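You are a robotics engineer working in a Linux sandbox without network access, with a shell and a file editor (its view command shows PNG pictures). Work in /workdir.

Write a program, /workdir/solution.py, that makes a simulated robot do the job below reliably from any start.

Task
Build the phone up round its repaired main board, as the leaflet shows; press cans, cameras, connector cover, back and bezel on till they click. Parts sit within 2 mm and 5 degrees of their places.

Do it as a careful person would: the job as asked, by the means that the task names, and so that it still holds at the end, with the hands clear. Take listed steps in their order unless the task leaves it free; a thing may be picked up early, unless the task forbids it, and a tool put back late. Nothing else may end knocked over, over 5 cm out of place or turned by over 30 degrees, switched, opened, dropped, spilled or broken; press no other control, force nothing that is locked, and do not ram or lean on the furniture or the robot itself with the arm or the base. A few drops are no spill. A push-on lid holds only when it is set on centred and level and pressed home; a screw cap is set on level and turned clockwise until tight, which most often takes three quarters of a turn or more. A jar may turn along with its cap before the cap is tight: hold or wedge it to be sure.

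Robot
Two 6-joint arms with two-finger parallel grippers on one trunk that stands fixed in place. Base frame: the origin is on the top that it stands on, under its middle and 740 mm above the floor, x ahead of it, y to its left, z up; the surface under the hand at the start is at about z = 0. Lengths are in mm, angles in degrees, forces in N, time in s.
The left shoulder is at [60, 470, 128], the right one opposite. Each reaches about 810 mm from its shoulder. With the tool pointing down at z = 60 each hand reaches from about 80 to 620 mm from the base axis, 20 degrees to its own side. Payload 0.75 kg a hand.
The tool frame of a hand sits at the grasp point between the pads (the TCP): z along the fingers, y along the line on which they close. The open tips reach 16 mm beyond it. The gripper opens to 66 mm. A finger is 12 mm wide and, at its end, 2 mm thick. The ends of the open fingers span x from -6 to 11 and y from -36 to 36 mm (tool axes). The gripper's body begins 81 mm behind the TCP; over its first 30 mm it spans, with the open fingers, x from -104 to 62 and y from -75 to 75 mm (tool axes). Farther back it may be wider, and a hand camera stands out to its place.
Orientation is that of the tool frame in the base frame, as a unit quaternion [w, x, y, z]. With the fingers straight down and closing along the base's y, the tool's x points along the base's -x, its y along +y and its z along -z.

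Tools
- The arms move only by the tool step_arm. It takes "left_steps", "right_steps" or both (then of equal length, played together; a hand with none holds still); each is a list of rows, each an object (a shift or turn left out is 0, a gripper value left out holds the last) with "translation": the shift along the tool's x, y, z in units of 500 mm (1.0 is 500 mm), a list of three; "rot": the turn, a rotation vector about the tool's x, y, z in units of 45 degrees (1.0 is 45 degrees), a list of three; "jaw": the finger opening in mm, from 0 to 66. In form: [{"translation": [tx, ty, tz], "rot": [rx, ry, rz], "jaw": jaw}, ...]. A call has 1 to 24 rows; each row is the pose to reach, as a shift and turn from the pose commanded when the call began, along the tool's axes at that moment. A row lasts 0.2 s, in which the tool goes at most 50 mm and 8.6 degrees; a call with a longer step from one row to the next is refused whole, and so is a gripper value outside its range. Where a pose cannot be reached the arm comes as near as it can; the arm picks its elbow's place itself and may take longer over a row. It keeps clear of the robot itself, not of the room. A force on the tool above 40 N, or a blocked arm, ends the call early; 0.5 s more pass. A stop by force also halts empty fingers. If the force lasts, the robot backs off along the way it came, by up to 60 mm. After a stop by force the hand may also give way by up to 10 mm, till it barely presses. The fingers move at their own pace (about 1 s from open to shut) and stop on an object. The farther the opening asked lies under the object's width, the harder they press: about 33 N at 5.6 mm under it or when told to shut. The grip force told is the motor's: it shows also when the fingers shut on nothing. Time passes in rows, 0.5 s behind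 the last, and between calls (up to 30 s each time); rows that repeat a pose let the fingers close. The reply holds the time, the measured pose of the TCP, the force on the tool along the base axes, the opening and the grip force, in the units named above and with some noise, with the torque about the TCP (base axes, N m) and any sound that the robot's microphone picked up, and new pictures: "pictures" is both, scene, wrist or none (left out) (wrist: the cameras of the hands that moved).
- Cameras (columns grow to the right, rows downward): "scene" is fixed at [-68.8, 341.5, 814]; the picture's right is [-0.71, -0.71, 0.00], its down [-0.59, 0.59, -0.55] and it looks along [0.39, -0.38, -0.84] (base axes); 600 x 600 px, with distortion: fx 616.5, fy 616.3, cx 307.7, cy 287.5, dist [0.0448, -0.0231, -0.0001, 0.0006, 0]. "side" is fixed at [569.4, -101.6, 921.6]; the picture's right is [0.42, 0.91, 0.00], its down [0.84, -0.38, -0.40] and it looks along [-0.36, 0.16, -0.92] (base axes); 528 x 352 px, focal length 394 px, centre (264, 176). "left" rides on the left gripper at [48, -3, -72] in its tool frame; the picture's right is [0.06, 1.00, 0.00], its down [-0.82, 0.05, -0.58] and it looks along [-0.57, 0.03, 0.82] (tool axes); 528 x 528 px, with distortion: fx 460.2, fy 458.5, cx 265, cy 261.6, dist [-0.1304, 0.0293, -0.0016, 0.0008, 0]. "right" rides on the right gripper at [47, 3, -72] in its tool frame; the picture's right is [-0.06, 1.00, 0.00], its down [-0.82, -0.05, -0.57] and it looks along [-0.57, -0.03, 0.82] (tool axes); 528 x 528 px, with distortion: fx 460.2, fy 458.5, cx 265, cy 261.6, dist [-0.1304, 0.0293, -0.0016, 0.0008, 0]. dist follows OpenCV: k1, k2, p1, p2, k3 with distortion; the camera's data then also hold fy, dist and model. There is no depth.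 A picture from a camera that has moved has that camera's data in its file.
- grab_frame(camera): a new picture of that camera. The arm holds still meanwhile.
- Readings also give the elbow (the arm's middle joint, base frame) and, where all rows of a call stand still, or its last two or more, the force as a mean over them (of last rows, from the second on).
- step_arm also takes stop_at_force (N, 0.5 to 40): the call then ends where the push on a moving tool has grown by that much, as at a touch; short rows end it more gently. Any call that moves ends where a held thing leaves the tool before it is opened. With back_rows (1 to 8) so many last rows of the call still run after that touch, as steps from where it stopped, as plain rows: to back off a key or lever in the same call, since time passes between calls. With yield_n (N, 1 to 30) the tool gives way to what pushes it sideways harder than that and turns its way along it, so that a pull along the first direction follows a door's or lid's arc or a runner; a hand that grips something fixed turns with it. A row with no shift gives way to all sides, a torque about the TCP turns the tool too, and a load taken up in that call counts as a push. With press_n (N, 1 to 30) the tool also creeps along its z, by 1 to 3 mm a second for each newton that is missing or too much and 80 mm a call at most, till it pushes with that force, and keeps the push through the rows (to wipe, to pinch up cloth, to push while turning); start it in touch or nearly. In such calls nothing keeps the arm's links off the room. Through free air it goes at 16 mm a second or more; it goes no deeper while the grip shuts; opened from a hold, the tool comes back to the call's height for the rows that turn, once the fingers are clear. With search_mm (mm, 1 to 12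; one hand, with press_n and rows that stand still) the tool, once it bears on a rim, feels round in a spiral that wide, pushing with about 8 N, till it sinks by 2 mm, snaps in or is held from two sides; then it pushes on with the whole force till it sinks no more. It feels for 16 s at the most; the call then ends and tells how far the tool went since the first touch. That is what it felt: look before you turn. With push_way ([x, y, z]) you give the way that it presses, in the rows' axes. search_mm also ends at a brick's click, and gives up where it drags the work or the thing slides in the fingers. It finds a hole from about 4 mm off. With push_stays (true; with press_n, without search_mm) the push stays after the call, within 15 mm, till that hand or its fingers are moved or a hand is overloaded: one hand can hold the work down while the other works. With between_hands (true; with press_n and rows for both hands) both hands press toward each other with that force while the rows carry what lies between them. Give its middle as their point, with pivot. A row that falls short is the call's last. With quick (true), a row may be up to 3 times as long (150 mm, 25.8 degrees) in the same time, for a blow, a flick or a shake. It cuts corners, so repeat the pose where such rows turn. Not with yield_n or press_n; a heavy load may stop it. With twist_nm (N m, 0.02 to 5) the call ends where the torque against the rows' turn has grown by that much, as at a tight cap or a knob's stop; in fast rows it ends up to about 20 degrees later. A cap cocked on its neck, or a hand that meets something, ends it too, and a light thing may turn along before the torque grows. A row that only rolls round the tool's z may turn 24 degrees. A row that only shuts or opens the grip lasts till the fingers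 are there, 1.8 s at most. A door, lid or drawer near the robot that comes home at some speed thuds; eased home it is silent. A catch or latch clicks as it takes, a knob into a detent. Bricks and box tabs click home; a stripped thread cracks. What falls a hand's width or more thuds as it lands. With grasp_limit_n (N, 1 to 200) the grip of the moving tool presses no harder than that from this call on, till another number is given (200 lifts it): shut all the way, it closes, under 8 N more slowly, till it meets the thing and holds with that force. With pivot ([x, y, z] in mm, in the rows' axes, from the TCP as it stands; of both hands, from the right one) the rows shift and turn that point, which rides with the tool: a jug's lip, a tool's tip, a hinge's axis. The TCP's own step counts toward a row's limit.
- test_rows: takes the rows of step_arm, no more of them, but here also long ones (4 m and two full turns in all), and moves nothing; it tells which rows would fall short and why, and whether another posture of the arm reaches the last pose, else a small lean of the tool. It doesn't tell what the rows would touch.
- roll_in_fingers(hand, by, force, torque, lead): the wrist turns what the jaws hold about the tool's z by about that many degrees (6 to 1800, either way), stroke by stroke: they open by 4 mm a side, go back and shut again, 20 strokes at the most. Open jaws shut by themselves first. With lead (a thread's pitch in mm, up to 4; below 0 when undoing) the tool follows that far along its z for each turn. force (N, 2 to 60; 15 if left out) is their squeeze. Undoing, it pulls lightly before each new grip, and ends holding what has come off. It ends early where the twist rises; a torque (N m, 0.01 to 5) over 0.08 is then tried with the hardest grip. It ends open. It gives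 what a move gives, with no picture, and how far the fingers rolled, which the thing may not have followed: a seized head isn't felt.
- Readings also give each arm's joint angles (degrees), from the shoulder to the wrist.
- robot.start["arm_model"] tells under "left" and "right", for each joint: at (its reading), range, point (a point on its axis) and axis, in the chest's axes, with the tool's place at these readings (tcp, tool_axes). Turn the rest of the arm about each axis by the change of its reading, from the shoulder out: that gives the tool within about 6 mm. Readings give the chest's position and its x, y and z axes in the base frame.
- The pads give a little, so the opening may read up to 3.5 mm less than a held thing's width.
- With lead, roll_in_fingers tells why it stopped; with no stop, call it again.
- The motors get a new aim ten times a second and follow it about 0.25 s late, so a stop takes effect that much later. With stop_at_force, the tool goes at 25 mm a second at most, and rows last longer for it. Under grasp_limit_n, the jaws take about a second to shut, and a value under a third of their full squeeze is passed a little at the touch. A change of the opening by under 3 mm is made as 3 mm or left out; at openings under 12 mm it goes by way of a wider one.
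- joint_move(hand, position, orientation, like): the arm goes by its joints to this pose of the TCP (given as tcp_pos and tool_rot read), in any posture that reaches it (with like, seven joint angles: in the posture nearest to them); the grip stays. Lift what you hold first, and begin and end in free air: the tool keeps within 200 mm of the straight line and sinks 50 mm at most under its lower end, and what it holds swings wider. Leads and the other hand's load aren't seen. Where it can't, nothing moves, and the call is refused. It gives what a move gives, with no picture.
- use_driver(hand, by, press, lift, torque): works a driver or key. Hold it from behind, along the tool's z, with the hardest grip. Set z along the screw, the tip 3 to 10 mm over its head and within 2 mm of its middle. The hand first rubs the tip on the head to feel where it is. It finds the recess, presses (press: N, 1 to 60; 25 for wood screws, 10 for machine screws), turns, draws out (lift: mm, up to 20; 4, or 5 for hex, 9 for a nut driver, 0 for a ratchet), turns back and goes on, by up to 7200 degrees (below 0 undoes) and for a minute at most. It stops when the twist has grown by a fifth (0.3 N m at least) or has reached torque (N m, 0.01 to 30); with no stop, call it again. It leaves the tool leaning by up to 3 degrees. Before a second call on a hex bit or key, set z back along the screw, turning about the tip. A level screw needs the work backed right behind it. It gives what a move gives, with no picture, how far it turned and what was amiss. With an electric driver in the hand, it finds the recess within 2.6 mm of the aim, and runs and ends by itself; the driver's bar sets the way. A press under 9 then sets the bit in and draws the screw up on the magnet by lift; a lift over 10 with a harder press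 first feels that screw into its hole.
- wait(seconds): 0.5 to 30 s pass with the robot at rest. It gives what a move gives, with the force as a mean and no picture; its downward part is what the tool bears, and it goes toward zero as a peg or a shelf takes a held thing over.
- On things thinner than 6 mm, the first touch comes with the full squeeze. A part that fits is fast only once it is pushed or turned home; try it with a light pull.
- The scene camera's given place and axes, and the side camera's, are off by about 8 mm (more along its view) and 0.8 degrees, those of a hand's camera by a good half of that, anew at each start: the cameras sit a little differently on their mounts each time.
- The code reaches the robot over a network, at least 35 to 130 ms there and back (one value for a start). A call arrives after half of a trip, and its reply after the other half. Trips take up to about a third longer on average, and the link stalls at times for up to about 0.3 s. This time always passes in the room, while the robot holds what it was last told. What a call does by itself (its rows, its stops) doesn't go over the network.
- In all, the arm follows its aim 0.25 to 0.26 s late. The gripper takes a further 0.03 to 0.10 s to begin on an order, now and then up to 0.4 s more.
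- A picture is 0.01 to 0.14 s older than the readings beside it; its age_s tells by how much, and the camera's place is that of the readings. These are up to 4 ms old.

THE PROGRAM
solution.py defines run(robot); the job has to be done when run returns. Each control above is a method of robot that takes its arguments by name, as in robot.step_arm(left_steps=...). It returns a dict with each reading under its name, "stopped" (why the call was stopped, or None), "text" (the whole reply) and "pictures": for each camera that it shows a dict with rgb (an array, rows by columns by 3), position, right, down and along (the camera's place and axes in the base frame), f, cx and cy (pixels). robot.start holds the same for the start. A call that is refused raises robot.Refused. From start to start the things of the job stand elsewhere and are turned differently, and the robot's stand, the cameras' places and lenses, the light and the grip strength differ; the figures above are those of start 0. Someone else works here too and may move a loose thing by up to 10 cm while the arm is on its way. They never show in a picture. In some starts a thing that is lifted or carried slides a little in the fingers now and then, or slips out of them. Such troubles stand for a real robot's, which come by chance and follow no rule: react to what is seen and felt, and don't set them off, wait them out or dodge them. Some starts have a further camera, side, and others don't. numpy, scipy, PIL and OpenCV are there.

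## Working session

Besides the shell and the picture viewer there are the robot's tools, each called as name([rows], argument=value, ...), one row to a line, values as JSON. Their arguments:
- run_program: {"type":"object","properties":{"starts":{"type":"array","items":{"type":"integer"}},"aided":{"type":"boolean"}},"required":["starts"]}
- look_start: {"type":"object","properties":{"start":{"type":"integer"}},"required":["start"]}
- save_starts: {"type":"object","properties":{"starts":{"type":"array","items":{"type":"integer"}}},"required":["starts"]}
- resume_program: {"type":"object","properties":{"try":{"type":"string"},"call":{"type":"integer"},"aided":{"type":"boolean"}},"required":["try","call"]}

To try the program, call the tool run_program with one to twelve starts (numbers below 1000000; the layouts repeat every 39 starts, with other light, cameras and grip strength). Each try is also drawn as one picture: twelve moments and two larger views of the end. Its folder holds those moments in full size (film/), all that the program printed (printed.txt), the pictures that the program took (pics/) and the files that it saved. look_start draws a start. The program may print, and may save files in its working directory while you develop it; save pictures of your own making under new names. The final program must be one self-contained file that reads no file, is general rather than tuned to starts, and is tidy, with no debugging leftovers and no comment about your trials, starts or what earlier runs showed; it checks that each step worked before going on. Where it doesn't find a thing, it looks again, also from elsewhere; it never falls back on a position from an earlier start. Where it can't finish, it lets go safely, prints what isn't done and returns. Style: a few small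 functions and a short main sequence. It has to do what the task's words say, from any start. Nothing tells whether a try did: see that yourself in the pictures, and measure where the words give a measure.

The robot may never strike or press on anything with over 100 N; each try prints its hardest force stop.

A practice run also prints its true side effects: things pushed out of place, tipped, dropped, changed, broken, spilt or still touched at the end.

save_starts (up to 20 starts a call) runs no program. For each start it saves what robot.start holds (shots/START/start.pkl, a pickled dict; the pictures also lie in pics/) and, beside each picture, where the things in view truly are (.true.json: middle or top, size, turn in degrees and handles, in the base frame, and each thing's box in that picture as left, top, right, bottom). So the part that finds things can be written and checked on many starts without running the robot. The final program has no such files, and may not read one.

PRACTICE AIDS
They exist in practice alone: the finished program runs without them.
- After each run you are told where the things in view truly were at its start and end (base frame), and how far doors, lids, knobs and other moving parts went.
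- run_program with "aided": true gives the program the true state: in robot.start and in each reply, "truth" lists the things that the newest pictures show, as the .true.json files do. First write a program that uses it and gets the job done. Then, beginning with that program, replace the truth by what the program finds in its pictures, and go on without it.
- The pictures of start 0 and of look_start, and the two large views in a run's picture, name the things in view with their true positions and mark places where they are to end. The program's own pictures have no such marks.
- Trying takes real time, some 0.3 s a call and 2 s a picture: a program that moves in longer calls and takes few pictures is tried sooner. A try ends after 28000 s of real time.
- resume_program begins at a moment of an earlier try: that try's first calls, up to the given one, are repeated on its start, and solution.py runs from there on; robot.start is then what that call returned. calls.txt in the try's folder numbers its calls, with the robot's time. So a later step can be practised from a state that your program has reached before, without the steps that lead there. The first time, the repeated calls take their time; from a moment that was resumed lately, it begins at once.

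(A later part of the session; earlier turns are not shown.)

run_program(starts=[3,14,22,0,19,31,4,5,9,12])

```text
start 3: the program ran to its end; ended at 1302 s after 852 calls; force stops 0; side effects: none; picture: runs/038_start3/film.png
truly, at the start (base frame, mm): repaired main board middle [154.0, 217.0, 16.0], turned -116.0 degrees; phone earpiece middle [225.0, 89.0, 15.0], turned -116.0 degrees; coin motor middle [119.0, 145.0, 15.0], turned -116.0 degrees; loudspeaker box middle [313.0, 144.0, 16.0], turned -116.0 degrees; small charging board middle [282.0, 81.0, 15.0], turned -116.0 degrees; flat phone battery middle [246.0, -191.0, 15.0], turned -106.0 degrees; charging coil plate middle [322.0, -214.0, 13.0], turned -106.0 degrees; sim card carrier middle [407.0, -226.0, 15.0], turned -106.0 degrees; large shield can middle [217.0, 197.0, 14.0], turned -116.0 degrees; small shield can middle [197.0, 157.0, 14.0], turned -116.0 degrees; connector cover middle [176.0, 114.0, 14.0], turned -116.0 degrees; large camera middle [266.0, 173.0, 15.0], turned -116.0 degrees; small camera middle [246.0, 132.0, 15.0], turned -116.0 degrees; teal phone back middle [267.0, -296.0, 14.0], turned -106.0 degrees; camera bezel middle [392.0, -296.0, 14.0], turned -106.0 degrees; open phone frame middle [308.0, -50.0, 27.0], turned -90.0 degrees
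truly, at the end (base frame, mm): repaired main board middle [348.0, -51.0, 28.0], turned -90.0 degrees; coin motor middle [265.0, -33.0, 27.0], turned -91.0 degrees; loudspeaker box middle [247.0, -33.0, 28.0], turned -91.0 degrees; small charging board middle [247.0, -62.0, 27.0], turned -90.0 degrees; flat phone battery middle [301.0, -51.0, 27.0], turned -90.0 degrees; charging coil plate middle [302.0, -51.0, 30.0], turned -90.0 degrees; sim card carrier middle [265.0, -70.0, 27.0], turned -90.0 degrees; large shield can middle [353.0, -52.0, 27.0], turned -90.0 degrees; connector cover middle [335.0, -52.0, 27.0], turned -90.0 degrees; teal phone back middle [308.0, -50.0, 32.0], turned -90.0 degrees; camera bezel middle [349.0, -32.0, 34.0], turned -91.0 degrees; wide parts board middle [308.0, -262.0, 7.0], turned -106.0 degrees; black spacer middle [293.0, -527.0, 10.0], turned -90.0 degrees; thumb nut middle [341.0, -527.0, 12.0], turned -90.0 degrees; small heat pad middle [225.0, -553.0, 10.0], turned -90.0 degrees; black spacer middle [293.0, -572.0, 10.0], turned -90.0 degrees
The phone is built up.

start 14: the program ran to its end; ended at 1437 s after 955 calls; force stops 0; side effects: none; picture: runs/038_start14/film.png
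truly, at the start (base frame, mm): repaired main board middle [287.0, 202.0, 16.0], turned -91.0 degrees; phone earpiece middle [405.0, 116.0, 15.0], turned -91.0 degrees; coin motor middle [285.0, 122.0, 15.0], turned -91.0 degrees; loudspeaker box middle [462.0, 202.0, 16.0], turned -91.0 degrees; small charging board middle [460.0, 132.0, 15.0], turned -91.0 degrees; flat phone battery middle [230.0, -252.0, 15.0], turned -63.0 degrees; charging coil plate middle [302.0, -216.0, 13.0], turned -63.0 degrees; sim card carrier middle [372.0, -167.0, 15.0], turned -63.0 degrees; large shield can middle [352.0, 210.0, 14.0], turned -91.0 degrees; small shield can middle [351.0, 165.0, 14.0], turned -91.0 degrees; connector cover middle [350.0, 117.0, 14.0], turned -91.0 degrees; large camera middle [407.0, 209.0, 15.0], turned -91.0 degrees; small camera middle [406.0, 164.0, 15.0], turned -91.0 degrees; teal phone back middle [317.0, -314.0, 14.0], turned -63.0 degrees; camera bezel middle [409.0, -230.0, 14.0], turned -63.0 degrees; open phone frame middle [358.0, -50.0, 27.0], turned -90.0 degrees
truly, at the end (base frame, mm): repaired main board middle [398.0, -51.0, 28.0], turned -90.0 degrees; coin motor middle [316.0, -33.0, 27.0], turned -89.0 degrees; loudspeaker box middle [297.0, -33.0, 28.0], turned -90.0 degrees; small charging board middle [296.0, -62.0, 27.0], turned -90.0 degrees; flat phone battery middle [351.0, -50.0, 27.0], turned -91.0 degrees; charging coil plate middle [351.0, -50.0, 30.0], turned -91.0 degrees; sim card carrier middle [315.0, -70.0, 27.0], turned -91.0 degrees; large shield can middle [403.0, -52.0, 27.0], turned -90.0 degrees; small shield can middle [394.0, -71.0, 27.0], turned -90.0 degrees; teal phone back middle [358.0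, -50.0, 32.0], turned -90.0 degrees; camera bezel middle [400.0, -31.0, 34.0], turned -90.0 degrees; wide parts board middle [324.0, -261.0, 7.0], turned -63.0 degrees; black spacer middle [343.0, -527.0, 10.0], turned -90.0 degrees; small heat pad middle [275.0, -553.0, 10.0], turned -90.0 degrees; thumb nut middle [391.0, -527.0, 12.0], turned -90.0 degrees; black spacer middle [343.0, -572.0, 10.0], turned -90.0 degrees
coil plate: stopped in row 19 (right hand): the held thing left the tool
confirm coil plate True [349. -50.  30.] -> [348.8 -50.2  30.5] tilt 2 t=1048
grip coil plate right [ 0.    0.   -0.58] yaw -0 lean 0 battery
The phone is built up.

start 22: the program ran to its end; ended at 1377 s after 934 calls; force stops 0; side effects: none; picture: runs/038_start22/film.png
truly, at the start (base frame, mm): repaired main board middle [106.0, 213.0, 16.0], turned -99.0 degrees; phone earpiece middle [212.0, 113.0, 15.0], turned -99.0 degrees; coin motor middle [94.0, 134.0, 15.0], turned -99.0 degrees; loudspeaker box middle [279.0, 192.0, 16.0], turned -99.0 degrees; small charging board middle [269.0, 123.0, 15.0], turned -99.0 degrees; flat phone battery middle [213.0, -193.0, 15.0], turned -71.0 degrees; charging coil plate middle [289.0, -168.0, 13.0], turned -71.0 degrees; sim card carrier middle [366.0, -129.0, 15.0], turned -71.0 degrees; large shield can middle [171.0, 214.0, 14.0], turned -99.0 degrees; small shield can middle [165.0, 169.0, 14.0], turned -99.0 degrees; connector cover middle [158.0, 122.0, 14.0], turned -99.0 degrees; large camera middle [226.0, 205.0, 15.0], turned -99.0 degrees; small camera middle [219.0, 161.0, 15.0], turned -99.0 degrees; teal phone back middle [291.0, -267.0, 14.0], turned -71.0 degrees; camera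 bezel middle [394.0, -195.0, 14.0], turned -71.0 degrees; open phone frame middle [308.0, 0.0, 27.0], turned -90.0 degrees
truly, at the end (base frame, mm): repaired main board middle [349.0, 1.0, 28.0], turned -90.0 degrees; loudspeaker box middle [246.0, 18.0, 28.0], turned -92.0 degrees; small charging board middle [247.0, -12.0, 27.0], turned -90.0 degrees; flat phone battery middle [301.0, 1.0, 27.0], turned -90.0 degrees; charging coil plate middle [301.0, 0.0, 30.0], turned -90.0 degrees; sim card carrier middle [266.0, -20.0, 27.0], turned -90.0 degrees; large shield can middle [354.0, 0.0, 27.0], turned -90.0 degrees; teal phone back middle [308.0, 0.0, 32.0], turned -90.0 degrees; camera bezel middle [349.0, 19.0, 34.0], turned -89.0 degrees; black spacer middle [293.0, -477.0, 10.0], turned -90.0 degrees; small heat pad middle [225.0, -503.0, 10.0], turned -90.0 degrees; thumb nut middle [341.0, -477.0, 12.0], turned -90.0 degrees; black spacer middle [293.0, -522.0, 10.0], turned -90.0 degrees; thumb nut middle [341.0, -522.0, 12.0], turned -90.0 degrees; wide parts board middle [305.0, -215.0, 7.0], turned -71.0 degrees; clamp parts board middle [323.0, -545.0, 7.0], turned -90.0 degrees
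The phone is built up.

start 0: the program ran to its end; ended at 1368 s after 888 calls; force stops 0; side effects: none; picture: runs/038_start0/film.png
truly, at the start (base frame, mm): repaired main board middle [275.0, 220.0, 16.0], turned -103.0 degrees; phone earpiece middle [374.0, 113.0, 15.0], turned -103.0 degrees; coin motor middle [258.0, 142.0, 15.0], turned -103.0 degrees; loudspeaker box middle [447.0, 187.0, 16.0], turned -103.0 degrees; small charging board middle [432.0, 119.0, 15.0], turned -103.0 degrees; flat phone battery middle [218.0, -147.0, 15.0], turned -110.0 degrees; charging coil plate middle [293.0, -174.0, 13.0], turned -110.0 degrees; sim card carrier middle [377.0, -191.0, 15.0], turned -110.0 degrees; large shield can middle [341.0, 216.0, 14.0], turned -103.0 degrees; small shield can middle [331.0, 172.0, 14.0], turned -103.0 degrees; connector cover middle [321.0, 125.0, 14.0], turned -103.0 degrees; large camera middle [395.0, 204.0, 15.0], turned -103.0 degrees; small camera middle [385.0, 160.0, 15.0], turned -103.0 degrees; teal phone back middle [233.0, -253.0, 14.0], turned -110.0 degrees; camera bezel middle [358.0, -261.0, 14.0], turned -110.0 degrees; open phone frame middle [358.0, 0.0, 27.0], turned -90.0 degrees
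truly, at the end (base frame, mm): repaired main board middle [398.0, 0.0, 28.0], turned -90.0 degrees; loudspeaker box middle [297.0, 17.0, 28.0], turned -90.0 degrees; small charging board middle [296.0, -12.0, 27.0], turned -90.0 degrees; flat phone battery middle [351.0, 0.0, 27.0], turned -90.0 degrees; charging coil plate middle [351.0, 0.0, 30.0], turned -90.0 degrees; sim card carrier middle [316.0, -19.0, 27.0], turned -90.0 degrees; large shield can middle [403.0, -1.0, 27.0], turned -90.0 degrees; large camera middle [407.0, 19.0, 28.0], turned -90.0 degrees; teal phone back middle [358.0, 0.0, 32.0], turned -90.0 degrees; camera bezel middle [399.0, 19.0, 34.0], turned -90.0 degrees; small heat pad middle [275.0, -503.0, 10.0], turned -90.0 degrees; black spacer middle [343.0, -477.0, 10.0], turned -90.0 degrees; thumb nut middle [391.0, -477.0, 12.0], turned -90.0 degrees; black spacer middle [343.0, -522.0, 10.0], turned -90.0 degrees; wide parts board middle [276.0, -221.0, 7.0], turned -110.0 degrees; thumb nut middle [391.0, -522.0, 12.0], turned -90.0 degrees
regrip earpiece 12.5 [ 0.07 -1.87 -0.28]
The phone is built up.

start 19: the program ran to its end; ended at 1390 s after 940 calls; force stops 0; side effects: none; picture: runs/038_start19/film.png
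truly, at the start (base frame, mm): repaired main board middle [228.0, 138.0, 16.0], turned -93.0 degrees; phone earpiece middle [343.0, 48.0, 15.0], turned -93.0 degrees; coin motor middle [224.0, 58.0, 15.0], turned -93.0 degrees; loudspeaker box middle [403.0, 133.0, 16.0], turned -93.0 degrees; small charging board middle [399.0, 63.0, 15.0], turned -93.0 degrees; flat phone battery middle [191.0, -194.0, 15.0], turned -88.0 degrees; charging coil plate middle [271.0, -192.0, 13.0], turned -88.0 degrees; sim card carrier middle [355.0, -177.0, 15.0], turned -88.0 degrees; large shield can middle [294.0, 144.0, 14.0], turned -93.0 degrees; small shield can middle [291.0, 99.0, 14.0], turned -93.0 degrees; connector cover middle [289.0, 51.0, 14.0], turned -93.0 degrees; large camera middle [348.0, 141.0, 15.0], turned -93.0 degrees; small camera middle [346.0, 96.0, 15.0], turned -93.0 degrees; teal phone back middle [244.0, -288.0, 14.0], turned -88.0 degrees; camera bezel middle [363.0, -249.0, 14.0], turned -88.0 degrees; small parts board middle [311.0, 98.0, 7.0], turned -93.0 degrees
truly, at the end (base frame, mm): repaired main board middle [399.0, -51.0, 28.0], turned -90.0 degrees; coin motor middle [316.0, -33.0, 27.0], turned -100.0 degrees; loudspeaker box middle [297.0, -33.0, 28.0], turned -90.0 degrees; small charging board middle [297.0, -62.0, 27.0], turned -90.0 degrees; flat phone battery middle [351.0, -51.0, 27.0], turned -90.0 degrees; charging coil plate middle [351.0, -51.0, 30.0], turned -90.0 degrees; sim card carrier middle [316.0, -69.0, 27.0], turned -90.0 degrees; large shield can middle [404.0, -52.0, 27.0], turned -90.0 degrees; connector cover middle [385.0, -52.0, 27.0], turned -90.0 degrees; teal phone back middle [358.0, -50.0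, 32.0], turned -90.0 degrees; camera bezel middle [400.0, -32.0, 34.0], turned -90.0 degrees; wide parts board middle [272.0, -242.0, 7.0], turned -88.0 degrees; black spacer middle [343.0, -527.0, 10.0], turned -90.0 degrees; small heat pad middle [275.0, -553.0, 10.0], turned -90.0 degrees; thumb nut middle [391.0, -527.0, 12.0], turned -90.0 degrees; black spacer middle [343.0, -572.0, 10.0], turned -90.0 degrees
regrip loudspeaker 18.1 [-0.49  0.01 -1.27]
The phone is built up.

start 31: the program ran to its end; ended at 1534 s after 1006 calls; force stops 0; side effects: none; picture: runs/038_start31/film.png
truly, at the start (base frame, mm): repaired main board middle [180.0, 137.0, 16.0], turned -69.0 degrees; phone earpiece middle [322.0, 102.0, 15.0], turned -69.0 degrees; coin motor middle [209.0, 62.0, 15.0], turned -69.0 degrees; loudspeaker box middle [342.0, 204.0, 16.0], turned -69.0 degrees; small charging board middle [367.0, 139.0, 15.0], turned -69.0 degrees; flat phone battery middle [225.0, -228.0, 15.0], turned -78.0 degrees; charging coil plate middle [303.0, -211.0, 13.0], turned -78.0 degrees; sim card carrier middle [383.0, -181.0, 15.0], turned -78.0 degrees; large shield can middle [237.0, 169.0, 14.0], turned -69.0 degrees; small shield can middle [253.0, 127.0, 14.0], turned -69.0 degrees; connector cover middle [270.0, 83.0, 14.0], turned -69.0 degrees; large camera middle [288.0, 189.0, 15.0], turned -69.0 degrees; small camera middle [305.0, 147.0, 15.0], turned -69.0 degrees; teal phone back middle [294.0, -310.0, 14.0], turned -78.0 degrees; camera bezel middle [404.0, -250.0, 14.0], turned -78.0 degrees; open phone frame middle [308.0, -50.0, 27.0], turned -90.0 degrees
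truly, at the end (base frame, mm): repaired main board middle [348.0, -50.0, 28.0], turned -90.0 degrees; coin motor middle [266.0, -33.0, 27.0], turned -91.0 degrees; loudspeaker box middle [246.0, -33.0, 28.0], turned -90.0 degrees; small charging board middle [247.0, -62.0, 27.0], turned -90.0 degrees; flat phone battery middle [301.0, -50.0, 27.0], turned -90.0 degrees; charging coil plate middle [302.0, -50.0, 30.0], turned -90.0 degrees; sim card carrier middle [265.0, -70.0, 27.0], turned -90.0 degrees; large shield can middle [353.0, -51.0, 27.0], turned -90.0 degrees; small shield can middle [344.0, -70.0, 27.0], turned -89.0 degrees; connector cover middle [335.0, -51.0, 27.0], turned -90.0 degrees; large camera middle [357.0, -31.0, 28.0], turned -90.0 degrees; teal phone back middle [308.0, -50.0, 32.0], turned -90.0 degrees; camera bezel middle [349.0, -32.0, 34.0], turned -90.0 degrees; wide parts board middle [313.0, -260.0, 7.0], turned -78.0 degrees; black spacer middle [293.0, -527.0, 10.0], turned -90.0 degrees; small heat pad middle [225.0, -553.0, 10.0], turned -90.0 degrees
SIM carrier: stopped in row 3 (right hand): the held thing left the tool
confirm SIM carrier True [262. -92.  26.] -> [262.  -91.8  26.1] tilt 14 t=1182
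The phone is built up.

start 4: the program ran to its end; ended at 1416 s after 911 calls; force stops 0; side effects: none; picture: runs/038_start4/film.png
truly, at the start (base frame, mm): repaired main board middle [163.0, 141.0, 16.0], turned -78.0 degrees; phone earpiece middle [298.0, 85.0, 15.0], turned -78.0 degrees; coin motor middle [180.0, 63.0, 15.0], turned -78.0 degrees; loudspeaker box middle [333.0, 183.0, 16.0], turned -78.0 degrees; small charging board middle [348.0, 114.0, 15.0], turned -78.0 degrees; flat phone battery middle [164.0, -175.0, 15.0], turned -87.0 degrees; charging coil plate middle [244.0, -171.0, 13.0], turned -87.0 degrees; sim card carrier middle [328.0, -155.0, 15.0], turned -87.0 degrees; large shield can middle [225.0, 164.0, 14.0], turned -78.0 degrees; small shield can middle [234.0, 120.0, 14.0], turned -78.0 degrees; connector cover middle [244.0, 73.0, 14.0], turned -78.0 degrees; large camera middle [278.0, 176.0, 15.0], turned -78.0 degrees; small camera middle [288.0, 132.0, 15.0], turned -78.0 degrees; teal phone back middle [219.0, -267.0, 14.0], turned -87.0 degrees; camera bezel middle [337.0, -227.0, 14.0], turned -87.0 degrees; open phone frame middle [308.0, -50.0, 27.0], turned -90.0 degrees
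truly, at the end (base frame, mm): repaired main board middle [348.0, -51.0, 28.0], turned -90.0 degrees; coin motor middle [265.0, -34.0, 27.0], turned -90.0 degrees; loudspeaker box middle [247.0, -33.0, 28.0], turned -90.0 degrees; small charging board middle [247.0, -62.0, 27.0], turned -90.0 degrees; flat phone battery middle [301.0, -50.0, 27.0], turned -90.0 degrees; charging coil plate middle [302.0, -50.0, 30.0], turned -90.0 degrees; sim card carrier middle [265.0, -70.0, 27.0], turned -90.0 degrees; large shield can middle [353.0, -52.0, 27.0], turned -90.0 degrees; small shield can middle [344.0, -71.0, 27.0], turned -90.0 degrees; large camera middle [357.0, -32.0, 28.0], turned -90.0 degrees; teal phone back middle [308.0, -50.0, 32.0], turned -90.0 degrees; camera bezel middle [349.0, -32.0, 34.0], turned -90.0 degrees; black spacer middle [293.0, -527.0, 10.0], turned -90.0 degrees; thumb nut middle [341.0, -527.0, 12.0], turned -90.0 degrees; wide parts board middle [246.0, -221.0, 7.0], turned -87.0 degrees; small heat pad middle [225.0, -553.0, 10.0], turned -90.0 degrees
The phone is built up.

start 5: the program ran to its end; ended at 1374 s after 931 calls; force stops 0; side effects: none; picture: runs/038_start5/film.png
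truly, at the start (base frame, mm): repaired main board middle [215.0, 150.0, 16.0], turned -91.0 degrees; phone earpiece middle [334.0, 66.0, 15.0], turned -91.0 degrees; coin motor middle [214.0, 70.0, 15.0], turned -91.0 degrees; loudspeaker box middle [390.0, 153.0, 16.0], turned -91.0 degrees; small charging board middle [390.0, 83.0, 15.0], turned -91.0 degrees; flat phone battery middle [167.0, -189.0, 15.0], turned -81.0 degrees; charging coil plate middle [246.0, -177.0, 13.0], turned -81.0 degrees; sim card carrier middle [328.0, -151.0, 15.0], turned -81.0 degrees; large shield can middle [280.0, 159.0, 14.0], turned -91.0 degrees; small shield can middle [280.0, 114.0, 14.0], turned -91.0 degrees; connector cover middle [279.0, 66.0, 14.0], turned -91.0 degrees; large camera middle [335.0, 159.0, 15.0], turned -91.0 degrees; small camera middle [335.0, 114.0, 15.0], turned -91.0 degrees; teal phone back middle [232.0, -275.0, 14.0], turned -81.0 degrees; camera bezel middle [345.0, -222.0, 14.0], turned -81.0 degrees; open phone frame middle [308.0, -50.0, 27.0], turned -90.0 degrees
truly, at the end (base frame, mm): repaired main board middle [348.0, -51.0, 28.0], turned -90.0 degrees; coin motor middle [266.0, -33.0, 27.0], turned -91.0 degrees; loudspeaker box middle [246.0, -32.0, 28.0], turned -90.0 degrees; small charging board middle [246.0, -62.0, 27.0], turned -90.0 degrees; flat phone battery middle [301.0, -51.0, 27.0], turned -90.0 degrees; charging coil plate middle [301.0, -51.0, 30.0], turned -90.0 degrees; sim card carrier middle [265.0, -69.0, 27.0], turned -90.0 degrees; large shield can middle [353.0, -52.0, 27.0], turned -90.0 degrees; teal phone back middle [308.0, -50.0, 32.0], turned -90.0 degrees; camera bezel middle [350.0, -32.0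, 34.0], turned -90.0 degrees; black spacer middle [293.0, -527.0, 10.0], turned -90.0 degrees; wide parts board middle [254.0, -226.0, 7.0], turned -81.0 degrees; thumb nut middle [341.0, -527.0, 12.0], turned -90.0 degrees; small heat pad middle [225.0, -553.0, 10.0], turned -90.0 degrees; black spacer middle [293.0, -572.0, 10.0], turned -90.0 degrees; thumb nut middle [341.0, -572.0, 12.0], turned -90.0 degrees
regrip bezel 16.4 [-0.03 -1.61  0.09]
The phone is built up.

start 9: the program ran to its end; ended at 1353 s after 884 calls; force stops 0; side effects: none; picture: runs/038_start9/film.png
truly, at the start (base frame, mm): repaired main board middle [178.0, 158.0, 16.0], turned -86.0 degrees; phone earpiece middle [304.0, 84.0, 15.0], turned -86.0 degrees; coin motor middle [184.0, 79.0, 15.0], turned -86.0 degrees; loudspeaker box middle [353.0, 175.0, 16.0], turned -86.0 degrees; small charging board middle [357.0, 106.0, 15.0], turned -86.0 degrees; flat phone battery middle [156.0, -174.0, 15.0], turned -91.0 degrees; charging coil plate middle [236.0, -175.0, 13.0], turned -91.0 degrees; sim card carrier middle [321.0, -164.0, 15.0], turned -91.0 degrees; large shield can middle [243.0, 173.0, 14.0], turned -86.0 degrees; small shield can middle [246.0, 128.0, 14.0], turned -86.0 degrees; connector cover middle [249.0, 80.0, 14.0], turned -86.0 degrees; large camera middle [297.0, 177.0, 15.0], turned -86.0 degrees; small camera middle [301.0, 132.0, 15.0], turned -86.0 degrees; teal phone back middle [205.0, -269.0, 14.0], turned -91.0 degrees; camera bezel middle [325.0, -236.0, 14.0], turned -91.0 degrees; open phone frame middle [308.0, -50.0, 27.0], turned -90.0 degrees
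truly, at the end (base frame, mm): repaired main board middle [348.0, -51.0, 28.0], turned -90.0 degrees; coin motor middle [265.0, -33.0, 27.0], turned -90.0 degrees; loudspeaker box middle [247.0, -33.0, 28.0], turned -90.0 degrees; small charging board middle [247.0, -63.0, 27.0], turned -91.0 degrees; flat phone battery middle [301.0, -50.0, 27.0], turned -90.0 degrees; charging coil plate middle [301.0, -50.0, 30.0], turned -90.0 degrees; sim card carrier middle [266.0, -70.0, 27.0], turned -90.0 degrees; large shield can middle [353.0, -52.0, 27.0], turned -90.0 degrees; connector cover middle [335.0, -52.0, 27.0], turned -90.0 degrees; teal phone back middle [308.0, -50.0, 32.0], turned -90.0 degrees; camera bezel middle [349.0, -32.0, 34.0], turned -90.0 degrees; black spacer middle [293.0, -527.0, 10.0], turned -90.0 degrees; wide parts board middle [235.0, -225.0, 7.0], turned -91.0 degrees; thumb nut middle [341.0, -527.0, 12.0], turned -90.0 degrees; small heat pad middle [225.0, -553.0, 10.0], turned -90.0 degrees; black spacer middle [293.0, -572.0, 10.0], turned -90.0 degrees
The phone is built up.

start 12: the program ran to its end; ended at 1540 s after 1022 calls; force stops 0; side effects: none; picture: runs/038_start12/film.png
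truly, at the start (base frame, mm): repaired main board middle [213.0, 243.0, 16.0], turned -105.0 degrees; phone earpiece middle [308.0, 132.0, 15.0], turned -105.0 degrees; coin motor middle [192.0, 166.0, 15.0], turned -105.0 degrees; loudspeaker box middle [383.0, 204.0, 16.0], turned -105.0 degrees; small charging board middle [366.0, 136.0, 15.0], turned -105.0 degrees; flat phone battery middle [181.0, -140.0, 15.0], turned -81.0 degrees; charging coil plate middle [260.0, -127.0, 13.0], turned -81.0 degrees; sim card carrier middle [342.0, -102.0, 15.0], turned -81.0 degrees; large shield can middle [278.0, 236.0, 14.0], turned -105.0 degrees; small shield can middle [267.0, 193.0, 14.0], turned -105.0 degrees; connector cover middle [255.0, 146.0, 14.0], turned -105.0 degrees; large camera middle [331.0, 222.0, 15.0], turned -105.0 degrees; small camera middle [320.0, 179.0, 15.0], turned -105.0 degrees; teal phone back middle [245.0, -226.0, 14.0], turned -81.0 degrees; camera bezel middle [358.0, -172.0, 14.0], turned -81.0 degrees; open phone frame middle [358.0, 0.0, 27.0], turned -90.0 degrees
truly, at the end (base frame, mm): repaired main board middle [398.0, 0.0, 28.0], turned -90.0 degrees; loudspeaker box middle [296.0, 18.0, 28.0], turned -90.0 degrees; small charging board middle [297.0, -11.0, 27.0], turned -90.0 degrees; charging coil plate middle [351.0, 0.0, 30.0], turned -89.0 degrees; sim card carrier middle [315.0, -19.0, 27.0], turned -90.0 degrees; large shield can middle [403.0, -1.0, 27.0], turned -89.0 degrees; teal phone back middle [358.0, 0.0, 32.0], turned -90.0 degrees; camera bezel middle [399.0, 19.0, 34.0], turned -90.0 degrees; small heat pad middle [275.0, -503.0, 10.0], turned -90.0 degrees; black spacer middle [343.0, -477.0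, 10.0], turned -90.0 degrees; thumb nut middle [391.0, -477.0, 12.0], turned -90.0 degrees; black spacer middle [343.0, -522.0, 10.0], turned -90.0 degrees; small parts board middle [286.0, 188.0, 7.0], turned -105.0 degrees; thumb nut middle [391.0, -522.0, 12.0], turned -90.0 degrees; wide parts board middle [270.0, -177.0, 7.0], turned -81.0 degrees; black spacer middle [343.0, -567.0, 10.0], turned -90.0 degrees
charging board: the charging board is not where it should be
confirm charging board True [301. -13.  26.] -> [301.  -13.   25.4] tilt 0 t=851
back: stopped in row 10 (right hand): the held thing left the tool
confirm back True [ 278. -167.   13.] -> [ 278.  -166.7   13.5] tilt 9 t=1234
bezel: the bezel is not where it should be
confirm bezel False [ 364. -172.   13.] -> [ 363.2 -166.2   13. ] tilt 0 t=1392
confirm bezel True [ 363. -166.   10.] -> [ 363.1 -165.3   11. ] tilt 43 t=1403
grip bezel left [ 0.    0.   -0.26] yaw 180 lean 8 back
regrip bezel 32.3 [ 1.57 -0.07 -0.95]
The phone is built up.
```

```bash
cd /workdir; ls; wc -l src/*.py; cat mk.sh; cat dev/e26.py
```

```text
__pycache__
dev
mk.sh
pics
runs
shots
solution.py
src
src_v1
src_v2
src_v3
src_v4
start0
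   23 src/00_head.py
  111 src/10_geom.py
  257 src/30_vision.py
   74 src/35_models.py
   51 src/40_kin.py
  213 src/50_arm.py
  155 src/60_bench.py
   98 src/65_find.py
  297 src/70_parts.py
  103 src/80_main.py
 1382 total
#!/bin/bash
cd /workdir; cat src/[0-8]*.py dev/log.py dev/$1.py > solution.py; python3 -m py_compile solution.py && echo built
run=quiet(run)
```

```bash
cd /workdir; cat src/00_head.py src/10_geom.py src/30_vision.py
```

```text
"""Builds the phone up part by part, with the hand cameras guiding every pick and every placing."""
import re
from contextlib import suppress
from dataclasses import dataclass
from itertools import product

import cv2
import numpy as np
from numpy.linalg import inv, norm, solve
from scipy import fft
from scipy.linalg import block_diag
from scipy.optimize import linprog
from scipy.spatial.transform import Rotation


class Trouble(Exception):
    """A step did not work."""


class Hopeless(Exception):
    """Trying again will not help."""


# ---------------------------------------------------------------- geometry (mm, degrees)


def turn(axis, degrees):
    return cv2.Rodrigues(np.radians(degrees) * np.eye(3)["xyz".index(axis)])[0]


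def pose(xyz=(0, 0, 0), rot=np.eye(3)):
    T = np.eye(4)
    T[:3, :3], T[:3, 3] = rot, xyz
    return T


def flat(x=0, y=0, z=0, yaw=0):
    return pose((x, y, z), turn("z", yaw))


def twist(v):
    """The pose of a shift and a rotation vector."""
    return pose(v[:3], cv2.Rodrigues(np.radians(v[3:]))[0])


def untwist(T):
    return np.r_[T[:3, 3], Rotation.from_matrix(T[:3, :3]).as_rotvec(degrees=True)]


def adjoint(T):
    """Turns a small twist of frame T into the same twist in T's parent."""
    A = block_diag(T[:3, :3], T[:3, :3])
    A[:3, 3:] = np.radians(np.cross(T[:3, 3], T[:3, :3].T).T)
    return A


def carry(T, points):
    return np.asarray(points) @ T[:3, :3].T + T[:3, 3]


def unit(v):
    return v / (norm(v, axis=-1, keepdims=True) + 1e-9)


def yaw_of(T):
    return np.degrees(np.arctan2(T[1, 0], T[0, 0]))


def tilt_of(T):
    return np.degrees(np.arccos(min(T[2, 2], 1)))


class World:
    """A tree of frames, with a Kalman filter over the errors of all their poses."""

    def __init__(self):
        self.parent, self.nominal, self.error, self.slot = {}, {}, {}, {}
        self.cov = np.zeros((0, 0))

    def put(self, name, parent, T, spread):
        if name not in self.slot:
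            self.slot[name] = slice(len(self.cov), len(self.cov) + 6)
            self.cov = np.pad(self.cov, (0, 6))
        self.parent[name], self.nominal[name], self.error[name] = parent, T, np.eye(4)
        self.cov[self.slot[name]] = self.cov[:, self.slot[name]] = 0
        self.loosen(name, spread)

    def move(self, name, parent, spread):
        """Hang a frame on another parent, where it is now."""
        change = np.eye(len(self.cov))
        change[self.slot[name]] = self.lever(name, parent)
        self.cov = change @ self.cov @ change.T
        self.nominal[name], self.error[name], self.parent[name] = self.at(name, parent), np.eye(4), parent
        self.loosen(name, spread)

    def loosen(self, name, spread):
        self.cov[self.slot[name], self.slot[name]] += np.diag(np.square(spread))

    def chain(self, name):
        """Each frame from the root down to this one, with its pose in the base frame."""
        if name is None:
            return [(None, np.eye(4))]
        above = self.chain(self.parent[name])
        return above + [(name, above[-1][1] @ self.nominal[name] @ self.error[name])]

    def at(self, name, within=None):
        return inv(self.chain(within)[-1][1]) @ self.chain(name)[-1][1]

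    def lever(self, name, within):
        """How the errors of all frames twist one frame as seen from another."""
        H, back = np.zeros((6, len(self.cov))), inv(self.at(name))
        for end, sign in (name, 1), (within, -1):
            for frame, T in self.chain(end)[1:]:
                H[:, self.slot[frame]] += sign * adjoint(back @ T)
        return H

    def doubt(self, name, within):
        H = self.lever(name, within)
        return H @ self.cov @ H.T + 1e-6 * np.eye(6)

    def correct(self, name, within, fit):
        """Take in where a picture showed one frame within another."""
        total = np.zeros(len(self.cov))
        for _ in range(3):
            H, miss = self.lever(name, within), untwist(inv(fit.pose) @ self.at(name, within))
            gain = self.cov @ H.T @ inv(np.eye(6) + fit.information @ H @ self.cov @ H.T)
            step = gain @ (fit.pull - fit.information @ (miss - H @ total)) - total
            total += step
            for frame, slot in self.slot.items():
                self.error[frame] = self.error[frame] @ twist(step[slot])
        self.cov -= gain @ fit.information @ H @ self.cov
        self.cov = (self.cov + self.cov.T) / 2


# ---------------------------------------------------------------- seeing

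EDGE_NOISE = 1.2  # pixels
PLAN_CELL = 3


def outline(x, y, w, h, r, spacing):
    """Points round a rounded rectangle, and the outward normals there."""
    points, normals = [], []
    for k, (u, v) in enumerate([(1, 1), (-1, 1), (-1, -1), (1, -1)]):
        corner = np.array([u * (w / 2 - r), v * (h / 2 - r)])
        n = int(np.ceil(r * 1.57 / spacing))
        a = np.pi / 2 * (k + (np.arange(n) + .5) / max(n, 1))
        arc = np.c_[np.cos(a), np.sin(a)]
        out = np.array([(0, 1), (-1, 0), (0, -1), (1, 0)][k])
        length = (h if k % 2 else w) - 2 * r
        n = int(round(length / spacing))
        along = np.outer((np.arange(n) + .5) / max(n, 1) * length, (-out[1], out[0]))
        points += [corner + r * arc, corner + r * out + along]
        normals += [arc, np.tile(out, (n, 1))]
    return np.vstack(points) + (x, y), np.vstack(normals)


class Body:
    """A rigid thing as a height map of rounded rectangles, each painted over the ones before."""
    CELL = .1

    def __init__(self, bottom, shapes):
        self.bottom, self.shapes = bottom, shapes
        self.tops = np.array([-np.inf] + [s[5] for s in shapes])
        self.colours = np.array([(0, 0, 0)] + [s[6] for s in shapes], float)
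        self.metal = np.array([False] + [s[6] in METALS for s in shapes])
        self.flank = np.array([1] + [np.nan if s[6] == TIN else .8 for s in shapes])  # tin sides mirror the ground
        self.half = np.max([np.abs(s[:2]) + np.array(s[2:4]) / 2 for s in shapes], 0) + 1
        self.map = np.zeros((2 * self.half / self.CELL).astype(int)[::-1], np.uint8)
        for k, shape in enumerate(shapes, 1):
            rim = (outline(*shape[:5], self.CELL)[0] + self.half) / self.CELL
            cv2.fillConvexPoly(self.map, rim.astype(np.int32), k)
        self.levels = np.unique(np.r_[self.tops[1:], np.arange(bottom, self.tops.max(), .3)])[::-1]
        self.points, self.tangents = map(np.vstack, zip(*map(self.edges, range(len(shapes)))))

    def at(self, xy):
        cell = ((xy + self.half) / self.CELL).astype(int)
        return self.map[cell[..., 1].clip(0, len(self.map) - 1), cell[..., 0].clip(0, self.map.shape[1] - 1)]

    def edges(self, k):
        """Points on the upper and lower edges of one shape, with the edges' directions."""
        shape = self.shapes[k]
        size = max(shape[2:4])
        xy, out = outline(*shape[:5], np.clip(size / 40, min(size / 8, .7), 3))
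        inner, outer = self.at(xy - .2 * out), self.at(xy + .2 * out)
        high = np.maximum(self.tops[inner], self.tops[outer])
        low = np.minimum(self.tops[inner], self.tops[outer]).clip(self.bottom)
        own = (inner == k + 1) & (outer <= k)
        step = own & (high - low > .3)
        tangent = np.c_[-out[:, 1], out[:, 0], 0 * high]
        return np.r_[np.c_[xy, high][own], np.c_[xy, low][step]], np.r_[tangent[own], tangent[step]]

    def cast(self, T, rays, gleam):
        """Depth and colour where the camera's rays meet this body, whose pose in the camera is T."""
        eye, rays = inv(T)[:3, 3], rays @ T[:3, :3]
        depth, colour = np.full(len(rays), np.inf), np.zeros((len(rays), 3))
        t = (self.levels - eye[2]) / np.minimum(rays[:, 2:], -1e-3)
        ends = eye[:2] + t[:, [0, -1], None] * rays[:, None, :2]
        near = np.flatnonzero(((ends.min(1) < self.half) & (ends.max(1) > -self.half)).all(1) & (t[:, 0] > 0))
        shape = self.at(eye[:2] + t[near, :, None] * rays[near, None, :2])
        inside = self.tops[shape] >= self.levels
        hit = np.flatnonzero(inside.any(1))
        level = inside[hit].argmax(1)
        shape = shape[hit, level]
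        shade = np.where(self.tops[shape] > self.levels[level], self.flank[shape], np.where(self.metal[shape], gleam, 1))
        depth[near[hit]], colour[near[hit]] = t[near[hit], level], self.colours[shape] * shade[:, None]
        return depth, colour.clip(0, 250)


class View:
    """One picture. A scene is a list of bodies, each with its pose in the camera."""

    def __init__(self, picture):
        self.rgb = cv2.GaussianBlur(picture["rgb"].astype(np.float32), (0, 0), .7)
        self.f = np.array([picture["f"], picture.get("fy", picture["f"])])
        self.centre = np.array([picture["cx"], picture["cy"]])
        self.dist = picture.get("dist", np.zeros(5))
        axes = np.array([picture["right"], picture["down"], picture["along"]]).T
        self.given = pose(picture["position"], Rotation.from_matrix(axes).as_matrix())
        self.clear = np.zeros(self.rgb.shape[:2], np.uint8)
        self.clear[4:-4, 4:-4] = 1

    def pixels(self, points):
        k1, k2, p1, p2, k3 = self.dist
        x, y = np.moveaxis(points[..., :2] / np.maximum(points[..., 2:], 1e-3), -1, 0).clip(-1.2, 1.2)
        r = x * x + y * y
        radial = 1 + r * (k1 + r * (k2 + r * k3))
        return np.stack([x * radial + 2 * p1 * x * y + p2 * (r + 2 * x * x),
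                         y * radial + 2 * p2 * x * y + p1 * (r + 2 * y * y)], -1) * self.f + self.centre

    def sample(self, uv, blur=0):
        image = cv2.GaussianBlur(self.rgb, (0, 0), blur) if blur else self.rgb
        return cv2.remap(image, uv.astype(np.float32), None, cv2.INTER_LINEAR)

    def shows(self, uv):
        return self.clear[uv[..., 1].clip(0, len(self.clear) - 1).astype(int),
                          uv[..., 0].clip(0, self.clear.shape[1] - 1).astype(int)] > 0

    def edges(self, body, T, scene, gleam):
        """The edge points of a body that should show in a scene, with the change of colour at each."""
        points, tangents = carry(T, body.points), body.tangents @ T[:3, :3].T
        shown = self.shows(self.pixels(points))
        points, aside = points[shown], self.aside(points[shown], tangents[shown])
        rays = np.r_[points + 1.3 * aside, points - 1.3 * aside] / np.tile(points[:, 2:], (2, 1))
        depth, colour = np.full(len(rays), np.inf), np.tile(np.array(TABLE, float), (len(rays), 1))
        for other, P in scene:
            d, c = other.cast(P, rays, gleam)
            colour[d < depth], depth = c[d < depth], np.minimum(d, depth)
        ahead, behind = colour.reshape(2, -1, 3)
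        contrast = norm(unit(ahead) - unit(behind), axis=1) + np.abs(np.log(ahead.sum(1) / behind.sum(1)))
        good = (norm(ahead - behind, axis=1) > 22) & (contrast > .25)
        good &= np.abs(depth.reshape(2, -1).min(0) - points[:, 2]) < 1 + points[:, 2] / 150
        return Edges(self, T, points[good], aside[good], (ahead - behind)[good])

    def aside(self, points, tangents):
        """A step of one pixel across each edge."""
        return unit(np.cross(points, tangents)) * points[:, 2:] / self.f[0]

    def spot(self, camera, pattern, middle, reach):
        """Poses, best first, at which a pattern lies flat within reach of a point."""
        filled = np.where(self.clear[..., None], self.rgb, np.median(self.rgb[::4, ::4], (0, 1))).astype(np.float32)
        filled = tints(cv2.GaussianBlur(filled, (0, 0), .4 * PLAN_CELL * self.f[0] / norm(camera[:3, 3] - middle)))
        spread, finds = int(reach / PLAN_CELL), []
        grid = lattice(np.array(pattern.shape[1::-1]) + 2 * spread, PLAN_CELL)
        for yaw in np.arange(-180, 180, 5):
            uv = self.pixels(carry(np.float32(inv(camera) @ flat(*middle, yaw)), grid))
            plan = cv2.remap(filled, np.float32(uv), None, cv2.INTER_LINEAR, borderMode=cv2.BORDER_REPLICATE)
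            _, best, _, cell = cv2.minMaxLoc(cv2.matchTemplate(plan, pattern, cv2.TM_CCOEFF_NORMED))
            finds.append((best, flat(*middle, yaw) @ flat(*(np.array(cell) - spread) * PLAN_CELL)))
        return best_first(finds)


def best_first(scored):
    return [item for _, item in sorted(scored, key=lambda pair: -pair[0])]


def tints(rgb):
    """Brightness and two colour differences, which a change of light shifts but hardly stretches."""
    return np.log(rgb + 15) @ np.float32([[.1, .1, .1], [-1, 1, 0], [-.5, -.5, 1]]).T


def lattice(size, scale):
    x, y = ((np.arange(n) - (n - 1) / 2) * scale for n in size)
    return np.float32(np.dstack([*np.meshgrid(x, y), np.zeros(size[::-1])]))


def plan_of(things):
    """Bodies at their poses on the table, seen from straight above; the first is the largest."""
    size = (2 * (things[0][0].half + 5) / PLAN_CELL).astype(int)
    grid = lattice(3 * size, PLAN_CELL / 3)
    image = np.tile(np.float32(TABLE), (*grid.shape[:2], 1))
    for body, T in things:
        shape = body.at(carry(inv(T), grid)[..., :2])
        image[shape > 0] = body.colours[shape[shape > 0]]
    return tints(cv2.resize(cv2.GaussianBlur(image, (0, 0), 1.5), size, interpolation=cv2.INTER_AREA))


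class Edges:
    """Edge points of one thing, in its own frame, to be matched to a picture."""

    def __init__(self, view, T, points, aside, change):
        self.view, self.change = view, change
        self.points, self.aside = carry(inv(T), points), aside @ T[:3, :3]

    def project(self, T):
        """Places and normals in the picture, and how a twist of pose T shifts each edge along its normal."""
        def pixels(P):
            return self.view.pixels(carry(P, self.points))
        uv = pixels(T)
        normals = unit(self.view.pixels(carry(T, self.points + self.aside)) - uv)
        return uv, normals, np.stack([((pixels(T @ twist(e / 100)) - uv) * normals).sum(1) * 100
                                      for e in np.eye(6)], 1)

    def offsets(self, uv, normals, reach):
        """How far along its normal each edge truly lies, and a weight for that."""
        line = uv[:, None] + np.arange(-reach - 1, reach + 1.1, .5)[:, None] * normals[:, None]
        value = (self.view.sample(line) * unit(self.change)[:, None]).sum(2)
        slope = (value[:, 2:] - value[:, :-2]) * self.view.shows(line[:, 1:-1])
        steps = np.arange(-reach, reach + .1, .5)
        before, middle, after = slope[:, :-2], slope[:, 1:-1], slope[:, 2:]
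        peaks = np.where((middle > before) & (middle >= after) & (before * after != 0), middle, 0)
        best = (np.sqrt(peaks.clip(0)) * np.exp(-(steps / reach) ** 2 / 2)).argmax(1)
        a, b, c, peak = (x[np.arange(len(uv)), best] for x in (before, middle, after, peaks))
        fine = .25 * (a - c) / np.minimum(a - 2 * b + c, -1e-6)
        return steps[best] + fine.clip(-.3, .3), ((peak - 2) / 6).clip(0, 1)

    def scores(self, T, moves, blur):
        """For each twist of pose T, how well the colours on both sides of the edges match."""
        some = np.linspace(0, len(self.points) - 1, min(len(self.points), 150)).astype(int)
        points, aside, change = self.points[some], self.aside[some] * blur, self.change[some]
        turned = T[:3, :3] @ Rotation.from_rotvec(moves[:, 3:], degrees=True).as_matrix()
        uv = self.view.pixels(np.float32(np.r_[points + aside, points - aside]) @ np.float32(turned).mT
                              + np.float32(carry(T, moves[:, None, :3])))
        ahead, behind = np.split(self.view.sample(uv, blur / 2), 2, axis=1)
        along = ((ahead - behind) * unit(change)).sum(2)
        across = norm(ahead - behind - along[..., None] * unit(change), axis=2)
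        seen = np.logical_and(*np.split(self.view.shows(uv), 2, axis=1))
        return (np.tanh(2 * (along - across * (along > 0)) / norm(change, axis=1).clip(40)) * seen).mean(1)

    def search(self, T, doubt):
        """Coarse to fine, the twists of pose T that are worth refining."""
        random, J = np.random.default_rng(0), self.project(T)[2]
        scatter = np.sqrt(((J @ doubt) * J).sum(1).mean())
        if scatter < 1.2:
            return []

        def draw(cov, count):
            return random.normal(size=(count, 6)) @ np.linalg.cholesky(cov).T
        blur = np.clip(scatter / 3, 1.5, 7)
        moves = 1.3 * draw(doubt, int(np.clip(30 * scatter ** 2, 200, 3000)))
        for _ in range(2 if scatter < 4 else 5):
            odds = self.scores(T, moves, blur) - .002 * ((moves @ inv(doubt)) * moves).sum(1)
            best = moves[np.argsort(-odds)[:16]]
            near = inv(inv(doubt) + 6 * J.T @ J / len(J) / blur ** 2)
            moves, blur = np.r_[best, np.repeat(best, 20, 0) + draw(near, 320)], max(1.5, blur * .7)
        return best[[0, 3, 9]]

    def align(self, T, doubt, move, reaches):
        """Refine a twist of pose T by least squares."""
        prior = inv(doubt)
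        for reach in reaches:
            uv, normals, J = self.project(T @ twist(move))
            (offset, weight), step = self.offsets(uv, normals, reach), np.zeros(6)
            noise = EDGE_NOISE ** 2 * max(1, len(uv) / 150)
            for _ in range(4):
                miss = offset - J @ step
                w = weight / (1 + (4 * miss / reach) ** 2) ** 2 / noise
                information = J.T @ (J * w[:, None])
                step = solve(information + prior, J.T @ (w * offset) - prior @ move)
            move = move + step
        met = (weight > .1) * np.exp(-(miss / 1.2) ** 2)
        share = met.sum() / max(self.view.shows(uv).sum(), .6 * len(uv))
        return Fit(T @ twist(move), share, move, information, prior @ move)

    def fit(self, T, doubt):
        if len(self.points) < 12:
            return Fit(T, np.nan)
        fits = [self.align(T, doubt, move, (4, 3, 2)) for move in (np.zeros(6), *self.search(T, doubt))]
        best = max(fits, key=lambda fit: fit.share - .002 * fit.move @ fit.pull)
        return self.align(T, doubt, best.move, (2, 2))


@dataclass
class Fit:
    """A pose in a picture, the share of edges that met there, and how firmly and which way they pull on it."""
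    pose: np.ndarray
    share: float
    move: np.ndarray = None
    information: np.ndarray = None
    pull: np.ndarray = None
```

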